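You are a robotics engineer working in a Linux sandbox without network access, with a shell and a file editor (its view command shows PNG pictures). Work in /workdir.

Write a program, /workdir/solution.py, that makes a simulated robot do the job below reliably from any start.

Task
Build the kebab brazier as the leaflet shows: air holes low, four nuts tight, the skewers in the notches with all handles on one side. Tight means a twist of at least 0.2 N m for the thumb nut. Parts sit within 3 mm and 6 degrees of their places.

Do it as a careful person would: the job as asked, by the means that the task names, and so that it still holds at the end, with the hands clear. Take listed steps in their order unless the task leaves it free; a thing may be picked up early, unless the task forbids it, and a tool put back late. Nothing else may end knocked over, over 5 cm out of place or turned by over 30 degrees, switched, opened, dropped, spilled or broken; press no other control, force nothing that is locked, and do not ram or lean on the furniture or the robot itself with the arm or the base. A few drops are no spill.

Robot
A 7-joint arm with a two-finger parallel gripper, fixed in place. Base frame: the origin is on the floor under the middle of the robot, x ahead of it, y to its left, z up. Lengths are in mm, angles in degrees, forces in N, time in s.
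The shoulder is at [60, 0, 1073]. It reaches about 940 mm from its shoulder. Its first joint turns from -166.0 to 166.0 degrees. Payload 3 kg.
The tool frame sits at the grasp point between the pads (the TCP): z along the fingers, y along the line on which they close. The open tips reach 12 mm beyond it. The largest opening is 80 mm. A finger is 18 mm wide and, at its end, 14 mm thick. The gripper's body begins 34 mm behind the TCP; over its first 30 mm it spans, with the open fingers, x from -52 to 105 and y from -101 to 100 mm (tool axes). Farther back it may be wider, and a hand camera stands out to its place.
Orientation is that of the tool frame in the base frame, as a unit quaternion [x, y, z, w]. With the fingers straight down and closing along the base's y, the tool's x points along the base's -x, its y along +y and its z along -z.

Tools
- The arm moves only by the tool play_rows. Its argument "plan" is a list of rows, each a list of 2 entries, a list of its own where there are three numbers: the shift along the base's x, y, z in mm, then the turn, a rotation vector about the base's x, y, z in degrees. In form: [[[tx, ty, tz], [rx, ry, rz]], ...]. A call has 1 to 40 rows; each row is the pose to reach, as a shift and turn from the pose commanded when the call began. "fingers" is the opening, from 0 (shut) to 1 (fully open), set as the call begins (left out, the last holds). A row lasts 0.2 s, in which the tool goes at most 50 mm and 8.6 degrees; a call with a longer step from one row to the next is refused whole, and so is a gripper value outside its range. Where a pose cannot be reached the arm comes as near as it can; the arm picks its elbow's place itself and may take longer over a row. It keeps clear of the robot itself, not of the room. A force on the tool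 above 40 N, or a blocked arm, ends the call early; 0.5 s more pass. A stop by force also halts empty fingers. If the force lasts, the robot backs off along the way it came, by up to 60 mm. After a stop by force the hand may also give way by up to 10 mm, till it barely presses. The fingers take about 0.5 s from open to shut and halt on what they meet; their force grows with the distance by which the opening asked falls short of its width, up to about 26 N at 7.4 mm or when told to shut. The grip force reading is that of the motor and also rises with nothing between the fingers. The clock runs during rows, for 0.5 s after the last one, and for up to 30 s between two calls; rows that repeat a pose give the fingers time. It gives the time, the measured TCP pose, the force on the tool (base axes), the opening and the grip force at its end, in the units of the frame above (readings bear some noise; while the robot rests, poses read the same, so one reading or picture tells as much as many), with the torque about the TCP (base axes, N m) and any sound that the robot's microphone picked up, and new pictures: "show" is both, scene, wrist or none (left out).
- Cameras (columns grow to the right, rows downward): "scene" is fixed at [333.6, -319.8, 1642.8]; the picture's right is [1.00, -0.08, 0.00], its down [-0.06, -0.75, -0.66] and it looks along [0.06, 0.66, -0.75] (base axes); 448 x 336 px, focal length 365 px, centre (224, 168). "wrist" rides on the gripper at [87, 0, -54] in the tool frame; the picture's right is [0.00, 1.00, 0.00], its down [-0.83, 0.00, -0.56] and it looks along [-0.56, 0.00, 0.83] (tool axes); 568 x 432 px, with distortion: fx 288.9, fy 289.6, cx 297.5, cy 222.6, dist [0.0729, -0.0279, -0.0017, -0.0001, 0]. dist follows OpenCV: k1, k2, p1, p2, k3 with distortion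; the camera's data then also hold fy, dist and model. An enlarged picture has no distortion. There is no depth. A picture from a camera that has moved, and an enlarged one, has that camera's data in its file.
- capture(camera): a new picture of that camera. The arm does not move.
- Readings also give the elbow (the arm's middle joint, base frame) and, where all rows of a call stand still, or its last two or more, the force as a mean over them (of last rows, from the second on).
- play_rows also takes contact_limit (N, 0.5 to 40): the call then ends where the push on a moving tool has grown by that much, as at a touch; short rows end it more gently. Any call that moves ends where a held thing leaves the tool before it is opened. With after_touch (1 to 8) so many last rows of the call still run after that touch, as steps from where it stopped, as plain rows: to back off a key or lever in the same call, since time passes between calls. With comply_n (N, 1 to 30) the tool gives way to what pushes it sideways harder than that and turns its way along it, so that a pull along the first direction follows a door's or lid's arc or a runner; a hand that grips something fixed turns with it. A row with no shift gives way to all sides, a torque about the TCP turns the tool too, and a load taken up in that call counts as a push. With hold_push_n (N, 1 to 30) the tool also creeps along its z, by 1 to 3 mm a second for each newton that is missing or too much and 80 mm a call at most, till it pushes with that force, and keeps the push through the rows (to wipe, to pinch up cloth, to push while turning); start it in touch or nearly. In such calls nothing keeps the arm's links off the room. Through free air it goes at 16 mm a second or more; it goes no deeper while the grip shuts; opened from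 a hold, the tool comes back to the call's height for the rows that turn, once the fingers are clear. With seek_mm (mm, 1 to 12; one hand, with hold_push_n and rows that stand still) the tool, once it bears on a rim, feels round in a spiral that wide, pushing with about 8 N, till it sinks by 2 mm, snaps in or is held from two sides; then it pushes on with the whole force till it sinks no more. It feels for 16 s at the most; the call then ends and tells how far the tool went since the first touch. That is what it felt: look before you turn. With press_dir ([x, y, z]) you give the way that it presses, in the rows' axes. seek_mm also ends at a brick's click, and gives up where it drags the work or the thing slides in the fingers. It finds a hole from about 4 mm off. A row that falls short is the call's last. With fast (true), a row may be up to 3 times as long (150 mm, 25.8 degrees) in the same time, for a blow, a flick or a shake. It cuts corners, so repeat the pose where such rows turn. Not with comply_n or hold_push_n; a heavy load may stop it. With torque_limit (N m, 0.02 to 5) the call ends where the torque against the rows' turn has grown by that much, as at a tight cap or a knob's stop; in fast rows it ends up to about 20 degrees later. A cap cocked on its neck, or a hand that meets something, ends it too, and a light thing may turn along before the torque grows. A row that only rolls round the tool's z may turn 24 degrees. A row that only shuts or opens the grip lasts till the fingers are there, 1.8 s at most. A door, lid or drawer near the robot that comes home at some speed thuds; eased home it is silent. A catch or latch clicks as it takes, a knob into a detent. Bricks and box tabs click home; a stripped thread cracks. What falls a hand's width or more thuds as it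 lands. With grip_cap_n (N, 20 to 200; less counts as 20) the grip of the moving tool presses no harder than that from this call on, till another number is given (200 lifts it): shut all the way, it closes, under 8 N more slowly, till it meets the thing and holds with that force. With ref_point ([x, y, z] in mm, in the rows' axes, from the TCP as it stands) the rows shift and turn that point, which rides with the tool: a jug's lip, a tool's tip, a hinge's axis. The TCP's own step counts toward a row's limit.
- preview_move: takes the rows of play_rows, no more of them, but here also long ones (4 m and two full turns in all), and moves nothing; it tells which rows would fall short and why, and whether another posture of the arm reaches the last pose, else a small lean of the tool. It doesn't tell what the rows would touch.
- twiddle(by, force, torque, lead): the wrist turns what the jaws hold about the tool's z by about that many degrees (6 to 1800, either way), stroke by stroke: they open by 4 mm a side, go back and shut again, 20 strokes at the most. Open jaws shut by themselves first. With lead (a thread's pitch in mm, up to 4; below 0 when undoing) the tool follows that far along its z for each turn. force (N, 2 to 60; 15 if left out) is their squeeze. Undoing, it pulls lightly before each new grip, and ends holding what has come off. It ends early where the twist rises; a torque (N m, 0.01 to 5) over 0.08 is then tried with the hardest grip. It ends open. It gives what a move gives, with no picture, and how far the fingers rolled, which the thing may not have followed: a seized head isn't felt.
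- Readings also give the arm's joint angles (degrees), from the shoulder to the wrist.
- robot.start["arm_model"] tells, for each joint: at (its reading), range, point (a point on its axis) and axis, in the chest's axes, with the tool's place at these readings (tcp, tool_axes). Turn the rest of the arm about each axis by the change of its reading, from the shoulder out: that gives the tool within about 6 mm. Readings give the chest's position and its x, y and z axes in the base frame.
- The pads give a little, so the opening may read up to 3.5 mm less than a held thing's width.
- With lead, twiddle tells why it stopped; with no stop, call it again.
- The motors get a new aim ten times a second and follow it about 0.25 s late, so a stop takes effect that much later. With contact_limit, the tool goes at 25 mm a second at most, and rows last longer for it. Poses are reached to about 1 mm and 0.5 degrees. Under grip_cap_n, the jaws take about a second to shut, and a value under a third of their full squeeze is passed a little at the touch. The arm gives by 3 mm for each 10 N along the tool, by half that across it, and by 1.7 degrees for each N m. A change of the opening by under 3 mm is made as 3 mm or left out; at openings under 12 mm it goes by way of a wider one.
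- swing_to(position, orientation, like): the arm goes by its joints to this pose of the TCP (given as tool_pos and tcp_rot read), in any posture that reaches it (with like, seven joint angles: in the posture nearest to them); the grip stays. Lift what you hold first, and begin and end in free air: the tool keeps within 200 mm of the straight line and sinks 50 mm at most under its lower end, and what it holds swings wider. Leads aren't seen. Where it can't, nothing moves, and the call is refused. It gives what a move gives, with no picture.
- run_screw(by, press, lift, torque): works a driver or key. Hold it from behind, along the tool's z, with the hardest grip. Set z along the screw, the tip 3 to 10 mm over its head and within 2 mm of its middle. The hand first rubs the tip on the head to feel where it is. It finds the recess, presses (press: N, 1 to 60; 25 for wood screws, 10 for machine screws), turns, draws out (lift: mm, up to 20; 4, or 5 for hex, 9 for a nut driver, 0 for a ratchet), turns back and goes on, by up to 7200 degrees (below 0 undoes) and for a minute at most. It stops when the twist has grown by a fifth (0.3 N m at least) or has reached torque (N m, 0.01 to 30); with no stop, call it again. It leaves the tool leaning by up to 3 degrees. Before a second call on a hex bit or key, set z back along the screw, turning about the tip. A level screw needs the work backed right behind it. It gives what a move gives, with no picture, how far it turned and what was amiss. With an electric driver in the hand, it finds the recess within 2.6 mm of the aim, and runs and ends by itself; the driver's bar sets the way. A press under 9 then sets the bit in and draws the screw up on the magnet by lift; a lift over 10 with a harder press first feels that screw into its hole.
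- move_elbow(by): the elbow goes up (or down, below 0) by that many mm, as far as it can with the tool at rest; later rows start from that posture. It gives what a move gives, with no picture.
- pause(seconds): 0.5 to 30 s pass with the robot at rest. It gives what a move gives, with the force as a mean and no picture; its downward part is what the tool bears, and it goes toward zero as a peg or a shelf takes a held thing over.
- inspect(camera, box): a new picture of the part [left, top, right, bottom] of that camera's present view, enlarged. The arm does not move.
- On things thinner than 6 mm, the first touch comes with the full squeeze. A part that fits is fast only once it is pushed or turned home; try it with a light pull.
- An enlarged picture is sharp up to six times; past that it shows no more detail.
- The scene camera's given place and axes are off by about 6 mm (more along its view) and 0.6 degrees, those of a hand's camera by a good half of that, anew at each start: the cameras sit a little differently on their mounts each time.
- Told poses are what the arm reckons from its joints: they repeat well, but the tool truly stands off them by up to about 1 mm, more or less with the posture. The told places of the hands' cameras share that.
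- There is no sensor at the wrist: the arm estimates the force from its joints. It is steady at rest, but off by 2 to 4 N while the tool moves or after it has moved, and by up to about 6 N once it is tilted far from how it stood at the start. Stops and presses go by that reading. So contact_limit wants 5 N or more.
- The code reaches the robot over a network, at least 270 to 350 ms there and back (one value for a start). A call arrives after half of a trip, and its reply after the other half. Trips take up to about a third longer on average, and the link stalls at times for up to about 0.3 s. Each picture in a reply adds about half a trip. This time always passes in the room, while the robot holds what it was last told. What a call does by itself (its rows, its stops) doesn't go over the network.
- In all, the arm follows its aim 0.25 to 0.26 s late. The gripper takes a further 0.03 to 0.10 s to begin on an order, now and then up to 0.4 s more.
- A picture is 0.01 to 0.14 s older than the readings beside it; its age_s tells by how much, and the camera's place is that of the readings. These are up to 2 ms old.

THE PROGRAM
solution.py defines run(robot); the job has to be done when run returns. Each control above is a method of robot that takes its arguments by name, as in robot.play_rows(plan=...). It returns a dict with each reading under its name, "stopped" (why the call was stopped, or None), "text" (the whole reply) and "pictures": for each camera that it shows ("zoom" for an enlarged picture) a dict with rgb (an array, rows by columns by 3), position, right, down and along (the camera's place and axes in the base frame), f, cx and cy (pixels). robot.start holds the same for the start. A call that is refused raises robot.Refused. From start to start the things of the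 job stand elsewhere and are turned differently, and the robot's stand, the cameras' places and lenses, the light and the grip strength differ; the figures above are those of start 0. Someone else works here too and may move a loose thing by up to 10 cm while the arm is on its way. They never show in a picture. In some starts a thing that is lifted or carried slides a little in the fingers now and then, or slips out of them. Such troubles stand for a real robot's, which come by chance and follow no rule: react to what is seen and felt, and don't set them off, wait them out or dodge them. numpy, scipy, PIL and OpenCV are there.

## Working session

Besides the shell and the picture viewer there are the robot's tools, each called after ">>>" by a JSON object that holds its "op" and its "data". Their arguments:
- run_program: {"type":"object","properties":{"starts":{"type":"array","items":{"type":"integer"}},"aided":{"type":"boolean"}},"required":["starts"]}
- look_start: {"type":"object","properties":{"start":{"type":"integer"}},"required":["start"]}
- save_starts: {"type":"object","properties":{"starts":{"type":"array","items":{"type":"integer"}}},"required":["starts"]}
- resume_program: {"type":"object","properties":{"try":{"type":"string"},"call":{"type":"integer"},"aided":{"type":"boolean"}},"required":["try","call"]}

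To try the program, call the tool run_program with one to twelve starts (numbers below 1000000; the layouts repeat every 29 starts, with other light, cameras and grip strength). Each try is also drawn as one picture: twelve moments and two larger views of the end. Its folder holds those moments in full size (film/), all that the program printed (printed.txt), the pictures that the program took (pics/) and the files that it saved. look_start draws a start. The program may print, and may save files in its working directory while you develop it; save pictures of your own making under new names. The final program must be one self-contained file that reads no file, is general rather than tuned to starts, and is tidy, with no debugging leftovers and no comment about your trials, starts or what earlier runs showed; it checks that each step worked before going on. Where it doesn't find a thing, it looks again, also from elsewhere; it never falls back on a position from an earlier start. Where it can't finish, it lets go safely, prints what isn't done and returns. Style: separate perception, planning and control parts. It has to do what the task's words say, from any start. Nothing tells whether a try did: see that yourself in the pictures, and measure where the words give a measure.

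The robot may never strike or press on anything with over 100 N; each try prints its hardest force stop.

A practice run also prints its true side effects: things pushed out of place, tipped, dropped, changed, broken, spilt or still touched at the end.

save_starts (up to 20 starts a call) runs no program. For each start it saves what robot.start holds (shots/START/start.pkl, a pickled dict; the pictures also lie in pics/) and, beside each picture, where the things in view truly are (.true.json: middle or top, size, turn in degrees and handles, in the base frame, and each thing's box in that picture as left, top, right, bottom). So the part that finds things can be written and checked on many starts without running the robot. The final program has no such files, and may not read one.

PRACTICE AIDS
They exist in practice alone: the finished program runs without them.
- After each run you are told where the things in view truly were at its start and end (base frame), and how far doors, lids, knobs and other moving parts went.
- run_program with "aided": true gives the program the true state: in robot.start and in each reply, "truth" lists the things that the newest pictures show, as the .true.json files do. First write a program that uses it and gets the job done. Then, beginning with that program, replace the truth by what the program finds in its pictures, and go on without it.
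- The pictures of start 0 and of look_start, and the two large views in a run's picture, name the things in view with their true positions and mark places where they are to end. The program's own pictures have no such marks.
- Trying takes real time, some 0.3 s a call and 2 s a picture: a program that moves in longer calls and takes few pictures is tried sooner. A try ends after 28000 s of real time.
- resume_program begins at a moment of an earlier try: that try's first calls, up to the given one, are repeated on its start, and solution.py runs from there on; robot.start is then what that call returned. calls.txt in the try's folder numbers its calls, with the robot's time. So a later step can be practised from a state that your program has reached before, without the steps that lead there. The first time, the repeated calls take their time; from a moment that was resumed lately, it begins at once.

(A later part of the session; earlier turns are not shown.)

```bash
cd /workdir && cat src/00_head.py src/10_geometry.py src/20_parts.py
```

```text
"""Builds the kebab brazier of the leaflet. Lengths are in mm, angles in degrees, forces in N."""

from collections import namedtuple
from copy import copy
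from itertools import product

import cv2
import numpy as np
from scipy.ndimage import gaussian_filter1d, minimum_filter1d
from scipy.spatial import cKDTree
from scipy.spatial.transform import Rotation


class Setback(Exception):
    """Something did not work out; the suspects are the things that may no longer be where they were."""

    def __init__(self, reason, *suspects):
        super().__init__(reason)
        self.suspects = suspects
# ----------------------------------------------------------------------------
# Geometry: poses are 4 x 4 matrices, shapes are lists of convex vertex sets
# ----------------------------------------------------------------------------

UP = np.array([0.0, 0.0, 1.0])
CUBE = np.array(list(product((-1.0, 1.0), repeat=3)))


def pose(position=(0, 0, 0), rotation=None):
    result = np.eye(4)
    result[:3, 3] = position
    if rotation is not None:
        result[:3, :3] = rotation
    return result


def shift(x=0.0, y=0.0, z=0.0):
    return pose((x, y, z))


def turn(x=0.0, y=0.0, z=0.0):
    """The pose of a rotation vector in degrees."""
    return pose(rotation=cv2.Rodrigues(np.radians([x, y, z]))[0])


def level_pose(x, y, z, yaw):
    return shift(x, y, z) @ turn(z=yaw)


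def nudge(step):
    """The pose of a six-vector: shift in mm, then rotation vector in degrees."""
    return shift(*step[:3]) @ turn(*step[3:6])


def inverse(frame):
    return pose(-frame[:3, :3].T @ frame[:3, 3], frame[:3, :3].T)


def transform(frame, points):
    return np.asarray(points, float) @ frame[:3, :3].T + frame[:3, 3]


def about(point, frame):
    """A move that is made about a point instead of the origin."""
    return pose(point) @ frame @ pose(np.negative(point))


def rotation_between(start, end):
    """Rotation vector in degrees, base axes, that takes one pose's axes to the other's."""
    return np.degrees(cv2.Rodrigues(end[:3, :3] @ start[:3, :3].T)[0][:, 0])


def distance(first, second):
    return float(np.linalg.norm(first[:3, 3] - second[:3, 3]))


def angle(first, second):
    return float(np.linalg.norm(rotation_between(first, second)))


def blend(start, end, share):
    rotation = turn(*(rotation_between(start, end) * share))[:3, :3] @ start[:3, :3]
    return pose(start[:3, 3] + (end[:3, 3] - start[:3, 3]) * share, rotation)


def bearing(vector):
    return float(np.degrees(np.arctan2(vector[1], vector[0])))


def yaw_of(frame):
    return bearing(frame[:3, 0])


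def tilt_of(frame):
    return float(np.degrees(np.arccos(np.clip(frame[2, 2], -1, 1))))


def lean_of(tool):
    """How far the fingers point away from straight down."""
    return 180 - tilt_of(tool)


def roll_of(frame):
    """How far a pose's y is off the level."""
    return float(np.degrees(np.arcsin(min(abs(frame[2, 1]), 1))))


def heading(degrees):
    return np.array([np.cos(np.radians(degrees)), np.sin(np.radians(degrees)), 0.0])


def wrap(degrees, period=360.0):
    return (degrees + period / 2) % period - period / 2


def unit(vector):
    return vector / (np.linalg.norm(vector, axis=-1, keepdims=True) + 1e-12)


def downward(position, yaw, pitch=0.0, roll=0.0):
    """Tool pose with the fingers down and the camera toward yaw; pitch raises the camera."""
    return level_pose(*position, yaw) @ turn(x=180) @ turn(x=roll) @ turn(y=pitch)


def box(xs, ys, zs):
    return np.array([(x, y, z) for x in xs for y in ys for z in zs], float)


def lathe(*rings, centre=(0, 0), sides=24):
    """A convex solid of revolution about z, from (radius, z) rings."""
    angles = np.arange(sides) * 2 * np.pi / sides
    return np.vstack([np.c_[centre[0] + radius * np.cos(angles), centre[1] + radius * np.sin(angles),
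                            np.full(sides, z)] for radius, z in rings])


def placed(frame, shape):
    return [transform(frame, piece) for piece in shape]


def both(value):
    return (-value, value)


def spaced(low, high, step):
    return np.linspace(low, high, int(np.ceil(abs(high - low) / step - 1e-6)) + 1)


class Solid:
    """A union of boxes, for telling what touches and what hides a point."""

    def __init__(self, frames, halves):
        self.frames = np.reshape(frames, (-1, 4, 4))
        self.halves = np.reshape(halves, (-1, 3))

    @classmethod
    def of(cls, *extents):
        extents = np.array(extents, float)
        return cls([pose(extent.mean(1)) for extent in extents], np.ptp(extents, axis=2) / 2)

    @classmethod
    def union(cls, solids):
        solids = [cls([], []), *solids]
        return cls(np.vstack([solid.frames for solid in solids]), np.vstack([solid.halves for solid in solids]))

    def __add__(self, other):
        return Solid.union([self, other])

    def at(self, frame):
        return Solid(frame @ self.frames, self.halves)

    def grown(self, margin):
        return Solid(self.frames, np.maximum(self.halves + margin, 0))

    def local(self, points):
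        return (np.reshape(points, (1, -1, 3)) - self.frames[:, None, :3, 3]) @ self.frames[:, :3, :3]

    def corners(self):
        return list((CUBE * self.halves[:, None]) @ self.frames[:, :3, :3].swapaxes(1, 2) + self.frames[:, None, :3, 3])

    def skin(self, step):
        """Points all over the surface."""
        points = []
        for frame, half in zip(self.frames, self.halves):
            lines = [spaced(-size, size, step) for size in half]
            for axis in range(3):
                points.append(transform(frame, box(*lines[:axis], both(half[axis]), *lines[axis + 1:])))
        return np.unique(np.round(np.vstack(points), 2), axis=0)

    def gap(self, columns):
        """The least distance to any of the points (3 x n); below 0 if one lies inside."""
        axes = self.frames[:, :3, :3].swapaxes(1, 2)
        beyond = np.abs(axes @ columns - axes @ self.frames[:, :3, 3:]) - self.halves[:, :, None]
        depth = beyond.max(1).min(initial=np.inf)
        return float(depth if depth <= 0 else np.sqrt((np.maximum(beyond, 0) ** 2).sum(1).min(initial=np.inf)))

    def contains(self, points):
        return np.any(np.all(np.abs(self.local(points)) <= self.halves[:, None], axis=2), axis=0)

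    def hides(self, eye, points, margin=0.0):
        start = self.local(eye)
        way = self.local(points) - start + 1e-9
        reach = (self.halves[:, None] + margin) / np.abs(way)
        enter, leave = (-start / way - reach).max(2), (-start / way + reach).min(2)
        return np.any((enter < leave) & (enter < 1) & (leave > 0), axis=0)


NOTHING = Solid.union([])


def lowest(solid):
    return np.vstack(solid.corners())[:, 2].min()
# ----------------------------------------------------------------------------
# The things of the job. Each has its origin under its middle and x along its length.
# ----------------------------------------------------------------------------

Feature = namedtuple("Feature", "shape colour")
Patch = namedtuple("Patch", "solid colour")
CORNERS = [(1, 1), (-1, 1), (-1, -1), (1, -1)]
ROD_X, ROD_Y, ROD_TOP = 115.0, 55.0, 100.0
FLOOR = 18.0
WALL = 62.0
NOTCH_PITCH = 38.0
SLOT_PITCH, SLOT_FLOOR = 42.0, 5.0
NUT_TRAVEL = 6.8


class Kind:
    """What one kind of thing takes up, and what shows of it.

    Its features show over the table, its details over the base, and its marks when it has fallen.
    """

    def __init__(self, name, solid, features, patches, folds=2, stances=(np.eye(4),), details=None, marks=None):
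        self.name = name
        self.solid = solid
        self.features = features
        self.details = details or features
        self.marks = marks or features
        self.patches = patches
        self.colours = [patch.colour for patch in patches]
        self.folds = folds
        self.stances = list(stances)
        corners = np.vstack(solid.corners())
        self.middle = (corners.min(0) + corners.max(0)) / 2
        self.size = np.ptp(corners, axis=0)
        self.skin = solid.skin(10.0 if self.size.max() > 300 else 5.0)

    def twins(self, frame):
        """The poses in which the thing looks the same."""
        return [frame @ turn(z=360 * index / self.folds) for index in range(self.folds)]

    def resting(self, attitude):
        """The thing in an attitude, with its middle over the origin and its lowest point at height 0."""
        corners = np.vstack([piece for feature in self.marks for piece in feature.shape])
        return shift(*-transform(attitude, self.middle)[:2], -transform(attitude, corners)[:, 2].min()) @ attitude


class Thing:
    """One thing. Its carrier is the base or the rack, if it sits in one; its stand is where it last rested."""

    def __init__(self, kind, frame, carrier=None):
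        self.kind = kind
        self.pose = self.home = self.stand = frame
        self.carrier = carrier
        self.fallen = self.tight = False
        self.failed_grips = []

    @property
    def centre(self):
        return transform(self.pose, self.kind.middle)

    @property
    def solid(self):
        return self.kind.solid.at(self.pose)

    @property
    def skin(self):
        return transform(self.pose, self.kind.skin)


def base_kind():
    tray = Solid.of((both(130.6), both(71), (13.7, 23.5)))
    rods = Solid.of(*[((ROD_X * x - 3, ROD_X * x + 3), (ROD_Y * y - 3, ROD_Y * y + 3), (FLOOR, ROD_TOP))
                      for x, y in CORNERS])
    rims = Solid.of(*[extent for side in (-1, 1) for extent in (
        (both(130.6), (side * 67.5, side * 71)[::side], (0, 23.5)), ((side * 127, side * 130.6)[::side], both(71), (0, 23.5)))])
    floor = Solid.of((both(130.6), both(71), (8, FLOOR)))
    return Kind("base", floor + rims + rods, [Feature(tray.corners(), BLACK)], [Patch(tray, BLACK)])


def post_kind():
    tops = [box((3.5, 9.7), (3.5, 9.7), [WALL]) * (x, y, 1) for x, y in CORNERS]
    block = np.vstack([box((5, 8.45), (5, 8.45), [0]), box((2.5, 10.95), (2.5, 10.95), (2.5, 59)), tops[0]])
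    sides = Feature([block * (x, y, 1) for x, y in CORNERS] + [lathe((5.7, 0), (5.7, 61))], RED)
    solid = Solid.of((both(11), both(11), (0, WALL)))
    return Kind("post", solid, [sides], [Patch(solid, RED)], folds=4, details=[sides, Feature(tops, MIRROR)])


def plate_kind(name, length, holes):
    solid = Solid.of((both(length / 2), both(1.25), (0, 60)))
    edge = box(both(length / 2), both(1.27), (59.9, 60))
    sheet = np.vstack([box(both(length / 2), both(1.27), (5, 60)), box(both(length / 2 - 2.5), both(1.27), [0])])
    row = Solid.of(*[((x - 3.5, x + 3.5), both(3.5), (8.5, 15.5)) for x in holes])
    holes = [transform(shift(x, 0, 12) @ turn(x=90), lathe((3.75, 0), sides=12)) for x in holes]
    return Kind(name, solid, [Feature([edge], STEEL), Feature([edge], MIRROR)], [Patch(row, HOLE)],
                details=[Feature([edge], MIRROR), Feature([sheet], MIRROR)],
                marks=[Feature([sheet], MIRROR), Feature(holes, MIRROR)])


def grate_kind():
    bars = Solid.of((both(100), both(42), (0, 12)))
    tops = [box((x - 2, x + 2), both(37.5), [12]) for x in range(-96, 97, 12)]
    sides = [box(both(100), (y - 2, y + 2), [12]) for y in both(40)]
    handle = [transform(shift(0, 0, 47) @ turn(y=90), lathe((4, -23), (4, 23), sides=8))]
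    handle += [np.vstack([lathe((4, 12), centre=(24 * side, 0), sides=8), lathe((4, 47), centre=(21 * side, 0), sides=8)])
               for side in (-1, 1)]
    return Kind("grate", bars + Solid.of((both(28), both(4), (12, 51))),
                [Feature(tops + sides, MIRROR), Feature(handle, MIRROR)], [Patch(bars, IRON), Patch(bars, BLACK)],
                details=[Feature(tops, SHEEN), Feature(sides + handle, MIRROR)])


def rail_kind():
    bar = Solid.of((both(127), both(11), (0, 6)))
    ends = np.r_[-102.5, NOTCH_PITCH * np.arange(-2, 3), 102.5]
    teeth = [np.vstack([box((left + 3.5, right - 3.5), both(3), (6, 13)), box((left + 7.5, right - 7.5), both(3), [18])])
             for left, right in zip(ends, ends[1:])]
    holes = [lathe((3.8, 6), centre=(x, 0), sides=12) for x in both(ROD_X)]
    whole = Feature(bar.corners() + teeth, BLACK)
    return Kind("rail", bar + Solid.of((both(99), both(3), (6, 18))), [whole], [Patch(bar, BLACK)],
                details=[Feature(bar.corners(), MIRROR), Feature(teeth, SHEEN)],
                marks=[whole, Feature(teeth + holes, MIRROR)])


def nut_kind():
    shape = [lathe((13.4, 14.5), (13.4, 24.7), (11, 26)), lathe((6.8, 0), (6.8, 15)), lathe((9, 0), (6.8, 4.5))]
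    head = Solid.of((both(13.5), both(8), (14.5, 26)), (both(8), both(13.5), (14.5, 26)))
    return Kind("nut", head + Solid.of((both(8), both(8), (0, 14.5))), [Feature(shape, BRASS)],
                [Patch(head, BRASS)], folds=24, details=[Feature(shape, MIRROR)])


def skewer_kind():
    """Unlike the others, a skewer has its origin on its axis. The point is at +x."""
    handle = Solid.of(((-120, -56), both(8), both(8)))
    blade = Solid.of(((-56, 120), both(2.5), both(2.5)))
    grip = transform(turn(y=90), lathe((5.8, -120), (7.75, -113.5), (7.75, -60.5), (6.8, -56)))
    steel = np.vstack([box((-56, 108), both(2.5), both(2.5)), [(120, 0, 0)]])
    stances = [shift(-90, 0, height) @ turn(y=dip) @ shift(90) for height, dip in ((9, 1.9), (24.5, 0), (13, -12))]
    return Kind("skewer", handle + blade, [Feature([grip], BROWN), Feature([steel], MIRROR)],
                [Patch(handle, BROWN)], 1, stances)


def rack_kind():
    bars = Solid.of(*[(both(114), (SLOT_PITCH * slot + side * 2.1, SLOT_PITCH * slot + side * 12)[::side], (0, 22))
                      for slot in (-1, 0, 1) for side in (-1, 1)])
    whole = Solid.of((both(114), both(54), (0, 22)))
    middle_plate = Solid.of((both(108), both(1.5), (64, 65)))
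    tops = [corners[corners[:, 2] > 0] for corners in bars.corners()]
    return Kind("rack", bars + Solid.of((both(114), both(54), (0, SLOT_FLOOR))),
                [Feature(whole.corners(), WOOD), Feature(tops, MIRROR)], [Patch(whole, WOOD), Patch(middle_plate, GLEAM)])


def rest_kind():
    bars = Solid.of(*[(both(104), (55 * side - 7, 55 * side + 7), (0, 22)) for side in (-1, 1)],
                    *[((86 * side - 7, 86 * side + 7), both(48), (0, 10)) for side in (-1, 1)])
    return Kind("skewer rest", bars, [Feature(bars.corners(), WOOD)], [Patch(bars, WOOD)])


def leaflet_kind():
    lean = turn(x=60)
    sheet = Solid.of((both(214), (0, 305), (-4, 0))).at(lean)
    figures = Solid.of(((65, 140), (33, 75), (0, 0)), ((-147, -57), (25, 80), (0, 0))).at(lean)
    face = transform(lean, box(both(214), (0, 305), [0]))
    return Kind("leaflet", sheet, [Feature([face], MIRROR)], [Patch(figures, INK)], folds=1)


BASE, POST, GRATE, RAIL, NUT, SKEWER = base_kind(), post_kind(), grate_kind(), rail_kind(), nut_kind(), skewer_kind()
LONG_PLATE, SHORT_PLATE = plate_kind("long plate", 216, range(-88, 89, 22)), plate_kind("short plate", 96, (-26, 0, 26))
PLATES = (LONG_PLATE, SHORT_PLATE)
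RACK, REST, LEAFLET = rack_kind(), rest_kind(), leaflet_kind()
RACK_LOAD = ([(LONG_PLATE, shift(0, y, SLOT_FLOOR)) for y in (0, SLOT_PITCH)]
             + [(SHORT_PLATE, shift(x, -SLOT_PITCH, SLOT_FLOOR)) for x in both(64)])

POST_TOP = FLOOR + WALL
SKEWER_OFFSET = 23.5
SEATS = {POST: [shift(ROD_X * x, ROD_Y * y, FLOOR) for x, y in CORNERS],
         LONG_PLATE: [shift(0, y, FLOOR) for y in both(ROD_Y)],
         SHORT_PLATE: [level_pose(x, 0, FLOOR, 90) for x in both(ROD_X)],
         GRATE: [shift(0, 0, FLOOR)],
         RAIL: [shift(0, y, POST_TOP) for y in both(ROD_Y)],
         NUT: [shift(ROD_X * x, ROD_Y * y, POST_TOP + 6) for x, y in CORNERS],
         SKEWER: [level_pose(NOTCH_PITCH * notch, -SKEWER_OFFSET, POST_TOP + 9, 90) for notch in range(-2, 3)]}
STEPS = list(SEATS)


def in_slot(kind, frame):
    """A plate's pose in the rack's frame, set squarely into the nearest slot."""
    x, y, _ = transform(frame, kind.middle)
    return shift(x, y - wrap(y, SLOT_PITCH), SLOT_FLOOR) @ kind.resting(pose(rotation=np.round(frame[:3, :3])))


def pad_solid(opening):
    return Solid.of(*[(both(9), (side * opening / 2, side * (opening / 2 + 9.1))[::side], (-4.7, 10.05))
                      for side in (-1, 1)])


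def finger_solid(opening):
    half = opening / 2
    return Solid.of(*[extent for side in (-1, 1) for extent in (
        (both(9), (side * half, side * (half + 14))[::side], (-5, 12)),
        (both(9), (side * (half + 5), side * (half + 21))[::side], (-15, -5)),
        (both(10), (side * (half + 5), side * (half + 26))[::side], (-34, -15)))])


HAND_BODY = Solid.of((both(24), both(101), (-50, -34)), (both(32), both(101), (-105, -50)),
                     ((-52, -30), both(16), (-72, -35)), ((72, 110), both(16), (-80, -46)),
                     ((30, 80), both(10), (-95, -60)), (both(55), both(55), (-260, -105)))
```

```bash
cd /workdir && cat src/55_grips.py src/60_planner.py
```

```text
# ----------------------------------------------------------------------------
# Planning: the ways to take each thing, and the ways to set it down short of its seat
# ----------------------------------------------------------------------------

Grip = namedtuple("Grip", "tool width cost exact sink")
PITCHES = (0, 6, -6, 13, -13, 21, -21, 32, 45)
FINE_PITCHES = (*PITCHES, 17, -17, 26, -26, 38)
TURNING_PITCHES = (0, 10, -10, 20, -20, -26, 30, -35, 38, 45, -45)


def grips(width, spots, pitches=PITCHES, rolls=(0,), yaws=(0,), exact=True):
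    """Grips in a thing's own frame: at each spot (x, height of the fingertips, cost) with each lean of the tool.

    Only an exact grip serves to put the thing in its seat; the others serve to set it aside.
    """
    found = []
    for (x, tips, cost), pitch, roll, yaw in product(spots, pitches, rolls, yaws):
        tool = downward((x, 0, 0), yaw, pitch, roll)
        rise = tips - transform(tool, box(both(9), [0], [12]))[:, 2].min()
        found.append(Grip(shift(z=rise) @ tool, width, cost + abs(pitch) / 5 + abs(roll) / 2, exact, 0.0))
    return found


def turning_grips(lying, width, spots, sink=0.0):
    """Grips on a thing that lies otherwise than it should; the hand goes on by sink if it touches nothing."""
    return [grip._replace(tool=inverse(lying) @ grip.tool, cost=10 + grip.cost / 2, sink=sink)
            for grip in grips(width, spots, TURNING_PITCHES, yaws=(0, 180), exact=False)]


def plate_grips(kind, spots, high):
    """By the faces at the top edge, or by the two long edges where the plate lies flat."""
    flat, overturned, along = kind.resting(turn(x=90)), kind.resting(turn(x=180)), (0, 25, -25)
    return (grips(3, spots, PITCHES[:7]) + grips(3, [spots[0], high], (32, -32, 45, -45), exact=False)
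            + turning_grips(flat, 60, [(x, -4, abs(x) / 4) for x in along])
            + turning_grips(flat, 60, [(x, 0.7, 8 + abs(x) / 4) for x in along], sink=2.5)
            + turning_grips(overturned, 3, [(0, 44, 0)]))


GRIPS = {POST: grips(22, [(0, 42, 0), (0, 45, 4)], FINE_PITCHES)
         + grips(22, [(0, 48, 12)], FINE_PITCHES, exact=False)
         + grips(31, [(0, 42, 14), (0, 46, 18)], FINE_PITCHES, yaws=(22, -22, 45), exact=False)
         + turning_grips(POST.resting(turn(y=90)), 22, [(14, 3, 0), (0, 3, 4), (20, 8, 6), (-18, 6, 12)])
         + turning_grips(POST.resting(turn(y=180)), 22, [(0, 42, 0)]),
         LONG_PLATE: plate_grips(LONG_PLATE, [(27, 42, 0), (36, 42, 3)], (0, 42, 3)),
         SHORT_PLATE: plate_grips(SHORT_PLATE, [(0, 44, 0)], (24, 44, 3)),
         GRATE: grips(8, [(0, 35, 0)]) + grips(8, [(0, 41, 8)], exact=False),
         RAIL: grips(6, [(0, 8, 0)]) + grips(6, [(19, 9, 12), (-19, 9, 12)], exact=False)
         + turning_grips(shift(0, 3, 11) @ turn(x=90), 6, [(0, 16, 0)]),
         NUT: grips(26, [(0, 14, 0)], [0]) + grips(26, [(0, 14, 0)], FINE_PITCHES[1:], exact=False)
         + turning_grips(NUT.resting(turn(y=90)), 26, [(6, 4, 0), (6, 8, 4)])
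         + turning_grips(NUT.resting(turn(y=180)), 26, [(0, 1.5, 0), (0, 5, 8)]),
         SKEWER: grips(16, [(-70, -6, 0), (-90, -6, 5), (-105, -6, 10)], PITCHES, (0, 10, -10, 20, -20), (0, 180))
         + grips(5, [(5, -6, 10), (-35, -5, 13), (45, -6, 13), (5, -4.5, 14), (45, -3.2, 20)], PITCHES, (0,), (0, 180))}
TOW_GRIPS = grips(3, [(0, 26, 0)], [0]) + grips(3, [(0, 38, 2), (30, 38, 8)], PITCHES[:5])

Halt = namedtuple("Halt", "rank site release rest")
TABLE, SLOT, WALLS = "table", "slot of the rack", "top of the walls"


def halt(kind, rank, release, rest=None, site=TABLE):
    """Let go in one attitude, a thing comes to rest in another; rank is how many more halts it may need."""
    return Halt(rank, site, kind.resting(release), kind.resting(release if rest is None else rest))


HALTS = {POST: [halt(POST, 0, turn()), halt(POST, 1, turn(y=90))],
         GRATE: [halt(GRATE, 0, turn())],
         RAIL: [halt(RAIL, 0, turn()), halt(RAIL, 0, turn(x=50), turn(), WALLS), halt(RAIL, 1, turn(x=90))],
         NUT: [halt(NUT, 0, turn()), halt(NUT, 0, turn(y=15), turn()),
               *[halt(NUT, 1, turn(y=tilt), turn(y=73)) for tilt in (73, 90, 108)], halt(NUT, 2, turn(y=180))],
         SKEWER: [halt(SKEWER, 0, SKEWER.stances[0])],
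         **{kind: [halt(kind, 0, turn(), site=SLOT), halt(kind, 1, turn(y=90), site=SLOT), halt(kind, 2, turn(x=90))]
            for kind in PLATES}}
# ----------------------------------------------------------------------------
# Planning: which thing to take, how, and by what way
# ----------------------------------------------------------------------------

Hold = namedtuple("Hold", "frame tool opening cost")
Plan = namedtuple("Plan", "action thing grip pick place outcome cost")
SEAT, PARK, TURN, TOW, TIGHTEN = "seat", "park", "turn", "tow", "tighten"
APPROACH = 40.0


def first(options):
    return next(filter(None, options), None)


def backed(tool, length):
    """Where the hand comes from on its way to a grip: from above, or along its fingers if it leans far over."""
    back = UP if lean_of(tool) < 47 else -tool[:3, 2]
    return pose(length * unit(back - (back @ tool[:3, 1]) * tool[:3, 1])) @ tool


def is_under(lower, upper):
    return np.linalg.norm((upper - lower)[:2, 3]) < 2


class Obstacles:
    """The table and the things on it."""

    HORIZON = 15.0

    def __init__(self, scene, *without):
        self.clouds = [np.ascontiguousarray(thing.skin.T) for thing in scene.things if thing not in without]
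        self.lows = np.array([cloud.min(1) for cloud in self.clouds]) - self.HORIZON
        self.highs = np.array([cloud.max(1) for cloud in self.clouds]) + self.HORIZON
        self.table = scene.table

    def gap(self, solid, with_table=True):
        corners = np.vstack(solid.corners())
        low, high = corners.min(0), corners.max(0)
        gaps = [self.HORIZON, low[2] - self.table if with_table else np.inf]
        for index in np.flatnonzero(np.all((self.lows < high) & (self.highs > low), axis=1)):
            cloud = self.clouds[index]
            near = np.all((cloud > low[:, None] - self.HORIZON) & (cloud < high[:, None] + self.HORIZON), axis=0)
            gaps.append(solid.gap(cloud[:, near]))
        return min(gaps)


class Planner:
    CRUISE = 135.0
    HANDLING = 6.0
    AWKWARD = 20.0
    TOW_LIMIT = 40.0
    PICK_SLACKS = (20.0, 15.0, 10.0)
    RELEASE_SLACKS = (13.0, 9.0)

    def __init__(self, kinematics, scene):
        self.kinematics = kinematics
        self.scene = scene

    def aloft(self, tool, load=NOTHING):
        """The pose straight over another in which hand and load clear all that stands on the table."""
        solid = (HAND_BODY + finger_solid(40) + load).at(tool)
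        return shift(z=self.scene.table + max(self.CRUISE, self.scene.top + 15) - lowest(solid)) @ tool

    def is_handy(self, tool):
        """Whether a pose is worth trying at all."""
        return (lean_of(tool) < 92 and roll_of(tool) < 42 and self.kinematics.slack(tool) > 0
                and lowest(HAND_BODY.at(tool)) > self.scene.table + 3)

    def strain(self, tool):
        """How near a pose takes the arm to its limits; None if beyond them."""
        joints = self.kinematics.solve(tool)
        if joints is None:
            return None
        return (3 * ramp(self.kinematics.leeway(joints), 3 * Kinematics.JOINT_MARGIN, 0).sum() + abs(joints[2]) / 15
                + 5 * ramp(self.kinematics.slack(tool), 15, 0))

    def try_hold(self, kind, frame, grip, obstacles, slacks):
        """The hand on a thing that lies at a pose, if it gets there and away again."""
        tool = frame @ grip.tool
        if not self.is_handy(tool):
            return None
        ready = backed(tool, APPROACH)
        body = obstacles.gap(Solid.union(HAND_BODY.at(each) for each in (tool, backed(tool, 25), shift(z=60) @ ready)))
        if body < 3:
            return None
        way = [tool, backed(tool, 25), shift(z=30) @ ready]
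        gaps = {slack: obstacles.gap(Solid.union(finger_solid(grip.width + slack).at(each) for each in way))
                for slack in slacks}
        slack = max(slacks, key=lambda each: min(gaps[each], each / 2) + each / 100)
        if gaps[slack] < 0.5 - grip.sink:
            return None
        load = kind.solid.at(inverse(grip.tool))
        tops = [self.aloft(each, load) for each in ([tool] if is_under(tool, ready) else [tool, ready])]
        body = min(body, *(obstacles.gap(HAND_BODY.at(top)) for top in tops))
        strains = [self.strain(each) for each in [tool] + tops] if body >= 3 else [None]
        if None in strains:
            return None
        cost = (max(strains) + 12 * ramp(body, 11, 3) ** 2 + 12 * ramp(gaps[slack], 4.5, 0.5) ** 2
                + 6 * ramp(lean_of(tool), 47, 90) + roll_of(tool) / 10)
        return Hold(frame, tool, grip.width + slack, cost)

    def hold(self, kind, frame, grip, obstacles, slacks, leans=(0,)):
        """The best hold on any of a thing's twins; a plate may lean a little in its slot."""
        best = None
        for lean, twin in product(leans, kind.twins(frame)):
            if best is None or best.cost > max(abs(lean), 0.5):
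                hold = self.try_hold(kind, twin @ turn(x=lean), grip, obstacles, slacks)
                if hold is not None and (best is None or hold.cost + abs(lean) < best.cost):
                    best = hold._replace(cost=hold.cost + abs(lean))
        return best

    def pick(self, thing, grip, obstacles):
        """The best hold on a thing as it lies. The jaws square up a rail on its side, or a plate that is pinched."""
        frame, roll = thing.pose, np.degrees(np.arctan2(thing.pose[2, 1], thing.pose[2, 2]))
        squaring = turn(x=90 * np.sign(roll) - roll)
        if thing.kind is RAIL and abs(roll) > 90:
            frame = frame @ about((0, 7 * np.sign(roll), 3), squaring)
        elif grip.sink and abs(abs(roll) - 90) < 14:
            frame = frame @ about((0, 0, 60 * (abs(roll) > 90)), squaring)
        slotted = thing.carrier is not None and thing.carrier.kind is RACK and tilt_of(frame) < 12
        hold = self.hold(thing.kind, frame, grip, obstacles, self.PICK_SLACKS, (0, 2.5, -2.5, 5, -5) if slotted else (0,))
        doubt = (8 * sum(grip is failed for failed in thing.failed_grips)
                 + 30 * (thing.kind is SKEWER and thing.fallen and grip.width > 10))
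        return hold and hold._replace(cost=hold.cost + doubt)

    def direct(self, thing):
        """The best way to take a thing straight to a free seat, or None."""
        around, rest, best = Obstacles(self.scene), Obstacles(self.scene, thing), None
        seats = self.free_seats(thing.kind, [other for other in self.scene.loose(thing.kind) if other is not thing])
        for grip in sorted(GRIPS[thing.kind], key=lambda each: each.cost):
            if best is not None and grip.cost + 2 >= best.cost:
                break
            pick = self.pick(thing, grip, around) if grip.exact else None
            for rank, seat in enumerate(seats if pick else ()):
                cost = grip.cost + pick.cost + 5 * rank
                if best is None or cost < best.cost:
                    place = self.hold(thing.kind, seat, grip, rest, self.RELEASE_SLACKS)
                    if place is not None and (best is None or cost + place.cost < best.cost):
                        outcome = Thing(thing.kind, place.frame, self.scene.base)
                        best = Plan(SEAT, thing, grip, pick, place, outcome, cost + place.cost)
        return best

    def free_seats(self, kind, waiting=()):
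        """The seats that are still empty, those farthest from the waiting things first."""
        return sorted(self.scene.vacant(kind),
                      key=lambda seat: -min((distance(seat, thing.pose) for thing in waiting), default=0))

    def slack_nuts(self):
        return [nut for nut in self.scene.of_kind(NUT) if nut.carrier is self.scene.base and not nut.tight]

    def is_open(self, step):
        return bool(self.scene.vacant(step) or step is NUT and self.slack_nuts())

    def next_move(self, step):
        """The next thing to do toward a step, or None if the arm can get at none of its things."""
        begun = len(self.scene.vacant(step)) < len(SEATS[step])
        return (first(map(self.tightening, self.slack_nuts())) or self.tidying(step)
                or not begun and (self.clearing(step) or self.towing(step)) or self.seating(step)
                or first(map(self.aside, self.scene.loose(step))) or self.towing(step) or self.unblocking(step))

    def seating(self, step):
        """What to put in next: an easy thing, and one near the base before the work is in its way."""
        return min(filter(None, map(self.direct, self.scene.loose(step))), default=None,
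                   key=lambda plan: plan.cost + 50 * self.is_covered(plan.thing)
                   + distance(plan.thing.pose, self.scene.base.pose) / 25)

    def tightening(self, nut):
        hold = self.hold(NUT, nut.pose, GRIPS[NUT][0], Obstacles(self.scene, nut), self.RELEASE_SLACKS)
        return hold and Plan(TIGHTEN, nut, GRIPS[NUT][0], hold, hold, nut, hold.cost)

    def tidying(self, step):
        """A way to take up what has fallen: a thing of this step, or any that lies on the work."""
        strays = [thing for thing in self.scene.loose(*STEPS)
                  if thing.fallen and thing.kind is step or self.scene.is_over_base(thing)]
        return first(thing.kind is step and self.direct(thing) or self.aside(thing) for thing in strays)

    def unblocking(self, step):
        """A way to set aside what keeps the hand from a thing of a step."""
        return first(self.aside(other) for thing, other in product(self.scene.loose(step), self.scene.loose(*STEPS))
                     if other is not thing and other.solid.gap(thing.skin.T) < 110
                     and self.supposing([other]).prospect(thing) < np.inf)

    def supposing(self, gone=(), added=()):
        return Planner(self.kinematics, self.scene.supposing(gone, added))

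    def at_step(self, kind):
        """A planner for the time when the steps before one are done."""
        earlier = STEPS[:STEPS.index(kind)]
        return self.supposing(self.scene.loose(*earlier), [Thing(each, seat, self.scene.base) for each in earlier
                                                           for seat in self.free_seats(each)])

    def outlook(self, thing):
        """What it will cost to take a thing straight to its seat, as the last of its step."""
        others = [other for other in self.scene.loose(thing.kind) if other is not thing]
        seated = [Thing(thing.kind, seat, self.scene.base) for seat in self.free_seats(thing.kind, [thing])[:len(others)]]
        plan = self.at_step(thing.kind).supposing(others, seated).direct(thing)
        return np.inf if plan is None else plan.cost

    def prospect(self, thing, rank=np.inf):
        """The same, with halts below a rank on the way if need be."""
        cost = self.outlook(thing)
        plan = self.aside(thing, rank) if cost == np.inf and (thing.fallen or thing.carrier is None) else None
        return cost if plan is None else plan.cost + self.HANDLING

    def clearing(self, step):
        """A way to set aside a thing that the work of a step would hem in, or None."""
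        later = STEPS[STEPS.index(step) + 1:]
        for thing in self.scene.loose(*later):
            if thing.carrier is None and self.scene.base.solid.gap(thing.skin.T) < 130:
                cost = self.outlook(thing)
                now = self.aside(thing) if cost > self.AWKWARD else None
                if now is not None and now.cost + self.HANDLING < cost:
                    then = self.at_step(later[0]).aside(thing)
                    if then is None or then.cost > now.cost + 4:
                        return now
        return None

    def berths(self, thing, stance, count=14):
        """Some free spots on the table for a thing in a stance, the roomiest first."""
        cell, ground = 4.0, self.scene.ground
        origin = ground.min(0) - 10 * cell
        inside = np.zeros(((ground.max(0) - origin) / cell + 10).astype(int)[::-1], np.uint8)
        cv2.fillConvexPoly(inside, np.int32((ground - origin) / cell), 1)
        free = np.ones_like(inside)
        taken = np.int32((np.hstack(Obstacles(self.scene, thing).clouds)[:2].T - origin) / cell)
        taken = taken[np.all((taken >= 0) & (taken < inside.shape[::-1]), axis=1)]
        free[taken[:, 1], taken[:, 0]] = 0
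        room = cv2.distanceTransform(free, cv2.DIST_L2, 3) * cell * inside
        spots = np.argwhere(room[::3, ::3] > 15)[:, ::-1] * 3 * cell + origin
        spots = np.c_[spots, np.full(len(spots), self.scene.table)]
        away = np.linalg.norm((spots - self.scene.base.centre)[:, :2], axis=1)
        radii = np.linalg.norm((spots - self.kinematics.shoulder)[:, :2], axis=1)
        appeal = 40 * ramp(away, 120, 240) - np.maximum(np.abs(radii - 590) - 110, 0)
        footprint = spread_out(transform(stance, thing.kind.skin), 30)
        yaws = np.arange(0, 360 / min(thing.kind.folds, 4) if tilt_of(stance) < 1 else 360, 22.5)
        rooms = np.array([sample(room, (spots[:, None] + transform(turn(z=yaw), footprint) - np.r_[origin, 0])[..., :2]
                                 / cell).min(1) for yaw in yaws])
        merit = np.where(rooms > 14, np.minimum(rooms, 60) + appeal, -np.inf)
        for _ in range(count):
            way, spot = np.unravel_index(merit.argmax(), merit.shape)
            if np.isinf(merit[way, spot]):
                return
            yield level_pose(*spots[spot], yaws[way])
            merit[np.ix_(np.abs(wrap(yaws - yaws[way])) < 50, np.linalg.norm(spots - spots[spot], axis=1) < 50)] = -np.inf

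    def sites(self, thing, stop):
        """The spots for a halt, the most promising first."""
        if stop.site is TABLE:
            return self.berths(thing, stop.release)
        if stop.site is WALLS:
            bearers = [self.scene.base] + [each for each in self.scene.of_kind(*PLATES) if each.carrier is self.scene.base]
            spots = [level_pose(0, y, FLOOR + 60, yaw) for y, yaw in product((0, 12, -12), (0, 180)) if len(bearers) > 4]
        else:
            room = (RACK.size[0] - np.ptp(transform(stop.release, thing.kind.skin)[:, 0])) / 2 - 5
            bearers = [self.scene.rack]
            spots = [level_pose(x, SLOT_PITCH * slot, SLOT_FLOOR, yaw)
                     for x, slot, yaw in product(spaced(-room, room, 45) if room > 5 else [0], (-1, 0, 1), (0, 180))]
        others = Obstacles(self.scene, thing, *bearers)
        spots = [spot for spot in (bearers[0].pose @ spot for spot in spots)
                 if others.gap(thing.kind.solid.at(spot @ stop.release), with_table=False) > 6]
        return sorted(spots, key=lambda spot: self.kinematics.radius(spot[:3, 3]))

    def aside(self, thing, rank=np.inf):
        """A way to set a thing down, turned over if need be, that brings it nearer to its seat; or None."""
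        around = Obstacles(self.scene)
        picks = [(grip, self.pick(thing, grip, around)) for grip in GRIPS[thing.kind]]
        picks = sorted(((grip, pick) for grip, pick in picks if pick), key=lambda entry: entry[0].cost + entry[1].cost)
        return first(self.halting(thing, picks, stop) for stop in HALTS[thing.kind] if picks and stop.rank < rank)

    def halting(self, thing, picks, stop):
        """The best way to one kind of halt with one of some picks, or None."""
        kind, rest, best = thing.kind, Obstacles(self.scene, thing), None
        plain = stop is HALTS[kind][0] and stop.site is TABLE
        for spot in self.sites(thing, stop):
            usable = [(grip, pick) for grip, pick in picks
                      if any(self.is_handy(twin @ grip.tool) for twin in kind.twins(spot @ stop.release))][:24]
            places = [(grip, pick, self.hold(kind, spot @ stop.release, grip, rest, self.RELEASE_SLACKS))
                      for grip, pick in usable]
            ways = [(grip.cost + pick.cost + place.cost, grip, pick, place) for grip, pick, place in places if place]
            cost, grip, pick, place = min(ways, default=(np.inf, None, None, None), key=lambda way: way[0])
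            if cost < (np.inf if best is None else best.cost):
                outcome = Thing(kind, place.frame if plain else spot @ stop.rest,
                                self.scene.rack if stop.site is SLOT else None)
                outcome.fallen = not plain
                onward = self.supposing([thing], [outcome]).prospect(outcome, stop.rank)
                if cost + onward < (np.inf if best is None else best.cost):
                    best = Plan(PARK if plain else TURN, thing, grip, pick, place, outcome, cost + onward)
                    if cost + onward < usable[0][0].cost + usable[0][1].cost + (6 if plain else 20 + 30 * stop.rank):
                        break
        return best

    def towing(self, step):
        """A way to draw the rack nearer by one of its plates, if it stands too far or in the way; or None."""
        rack = self.scene.rack
        plates = [plate for plate in self.scene.riders(rack) if tilt_of(plate.pose) < 12]
        wanted = [thing for thing in self.scene.loose(step)
                  if rack.solid.gap(thing.skin.T) < 100 and self.prospect(thing) > (25 if thing in plates else 60)]
        if not wanted:
            return None
        limit = self.TOW_LIMIT - distance(rack.pose, rack.home)
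        inward = -rack.pose[:3, 1] * np.sign(rack.pose[:3, 1] @ (rack.centre - self.kinematics.shoulder))
        around, rest = Obstacles(self.scene), Obstacles(self.scene, rack, *plates)
        firm = Obstacles(self.scene, rack, *plates, *self.scene.loose(GRATE, RAIL))
        picks = [(plate, grip, self.pick(plate, grip, around)) for plate, grip in product(plates, TOW_GRIPS)]
        plans = []
        for length in np.arange(10, limit + 1, 5):
            pull = pose(inward * length)
            if firm.gap(rack.solid.at(pull), with_table=False) < 3:
                break
            moved = Thing(RACK, pull @ rack.pose)
            riders = {plate: Thing(plate.kind, pull @ plate.pose, moved) for plate in plates}
            planner = self.supposing([rack, *plates], [moved, *riders.values()])
            onward = max(planner.prospect(riders.get(thing, thing)) for thing in wanted)
            onward += length / 5 + 8 * (rest.gap(rack.solid.at(pull), with_table=False) < 3)
            for plate, grip, pick in picks if onward < np.inf else ():
                place = pick and self.try_hold(plate.kind, pull @ pick.frame, grip, rest, self.RELEASE_SLACKS)
                if place:
                    lever = abs((plate.centre - rack.centre) @ rack.pose[:3, 0])
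                    plans.append(Plan(TOW, plate, grip, pick, place, riders[plate],
                                      grip.cost + pick.cost + onward + lever / 3))
        return min(plans, default=None, key=lambda plan: plan.cost)

    def is_covered(self, thing):
        """Whether another thing lies over it."""
        over = Solid.union(thing.solid.grown(-2).at(shift(z=height)) for height in (12, 24, 36))
        return any(over.contains(other.skin).any() for other in self.scene.things
                   if other is not thing and other.kind not in (BASE, RACK, REST, LEAFLET)
                   and np.linalg.norm(other.centre - thing.centre) < 250)

    def route(self, joints, goal, load, opening):
        """The stops of a way through free air."""
        hand, obstacles = HAND_BODY + finger_solid(opening) + load, Obstacles(self.scene)
        start = self.kinematics.forward(joints)
        needed = min(10.0, obstacles.gap(hand.at(start)) - 2, obstacles.gap(hand.at(goal)) - 2)

        def is_free(stops):
            postures = [joints] + [self.kinematics.solve(stop) for stop in stops]
            if any(posture is None for posture in postures):
                return False
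            return all(obstacles.gap(hand.at(tool)) >= needed for before, after in zip(postures, postures[1:])
                       for tool in self.kinematics.way(before, after, 5))

        def drawn_in(tool, rise):
            inward = max(self.kinematics.radius(tool[:3, 3]) - 580, 0) * heading(self.kinematics.azimuth(tool[:3, 3]))
            return pose(rise * UP - inward) @ tool

        for stops in ([goal], [drawn_in(goal, 40), goal], [drawn_in(start, 40), goal],
                      *[[drawn_in(start, rise), drawn_in(goal, rise), goal] for rise in (40, 110, 190)]):
            if is_free(stops):
                return stops
        raise Setback("there is no free way for the arm")
```

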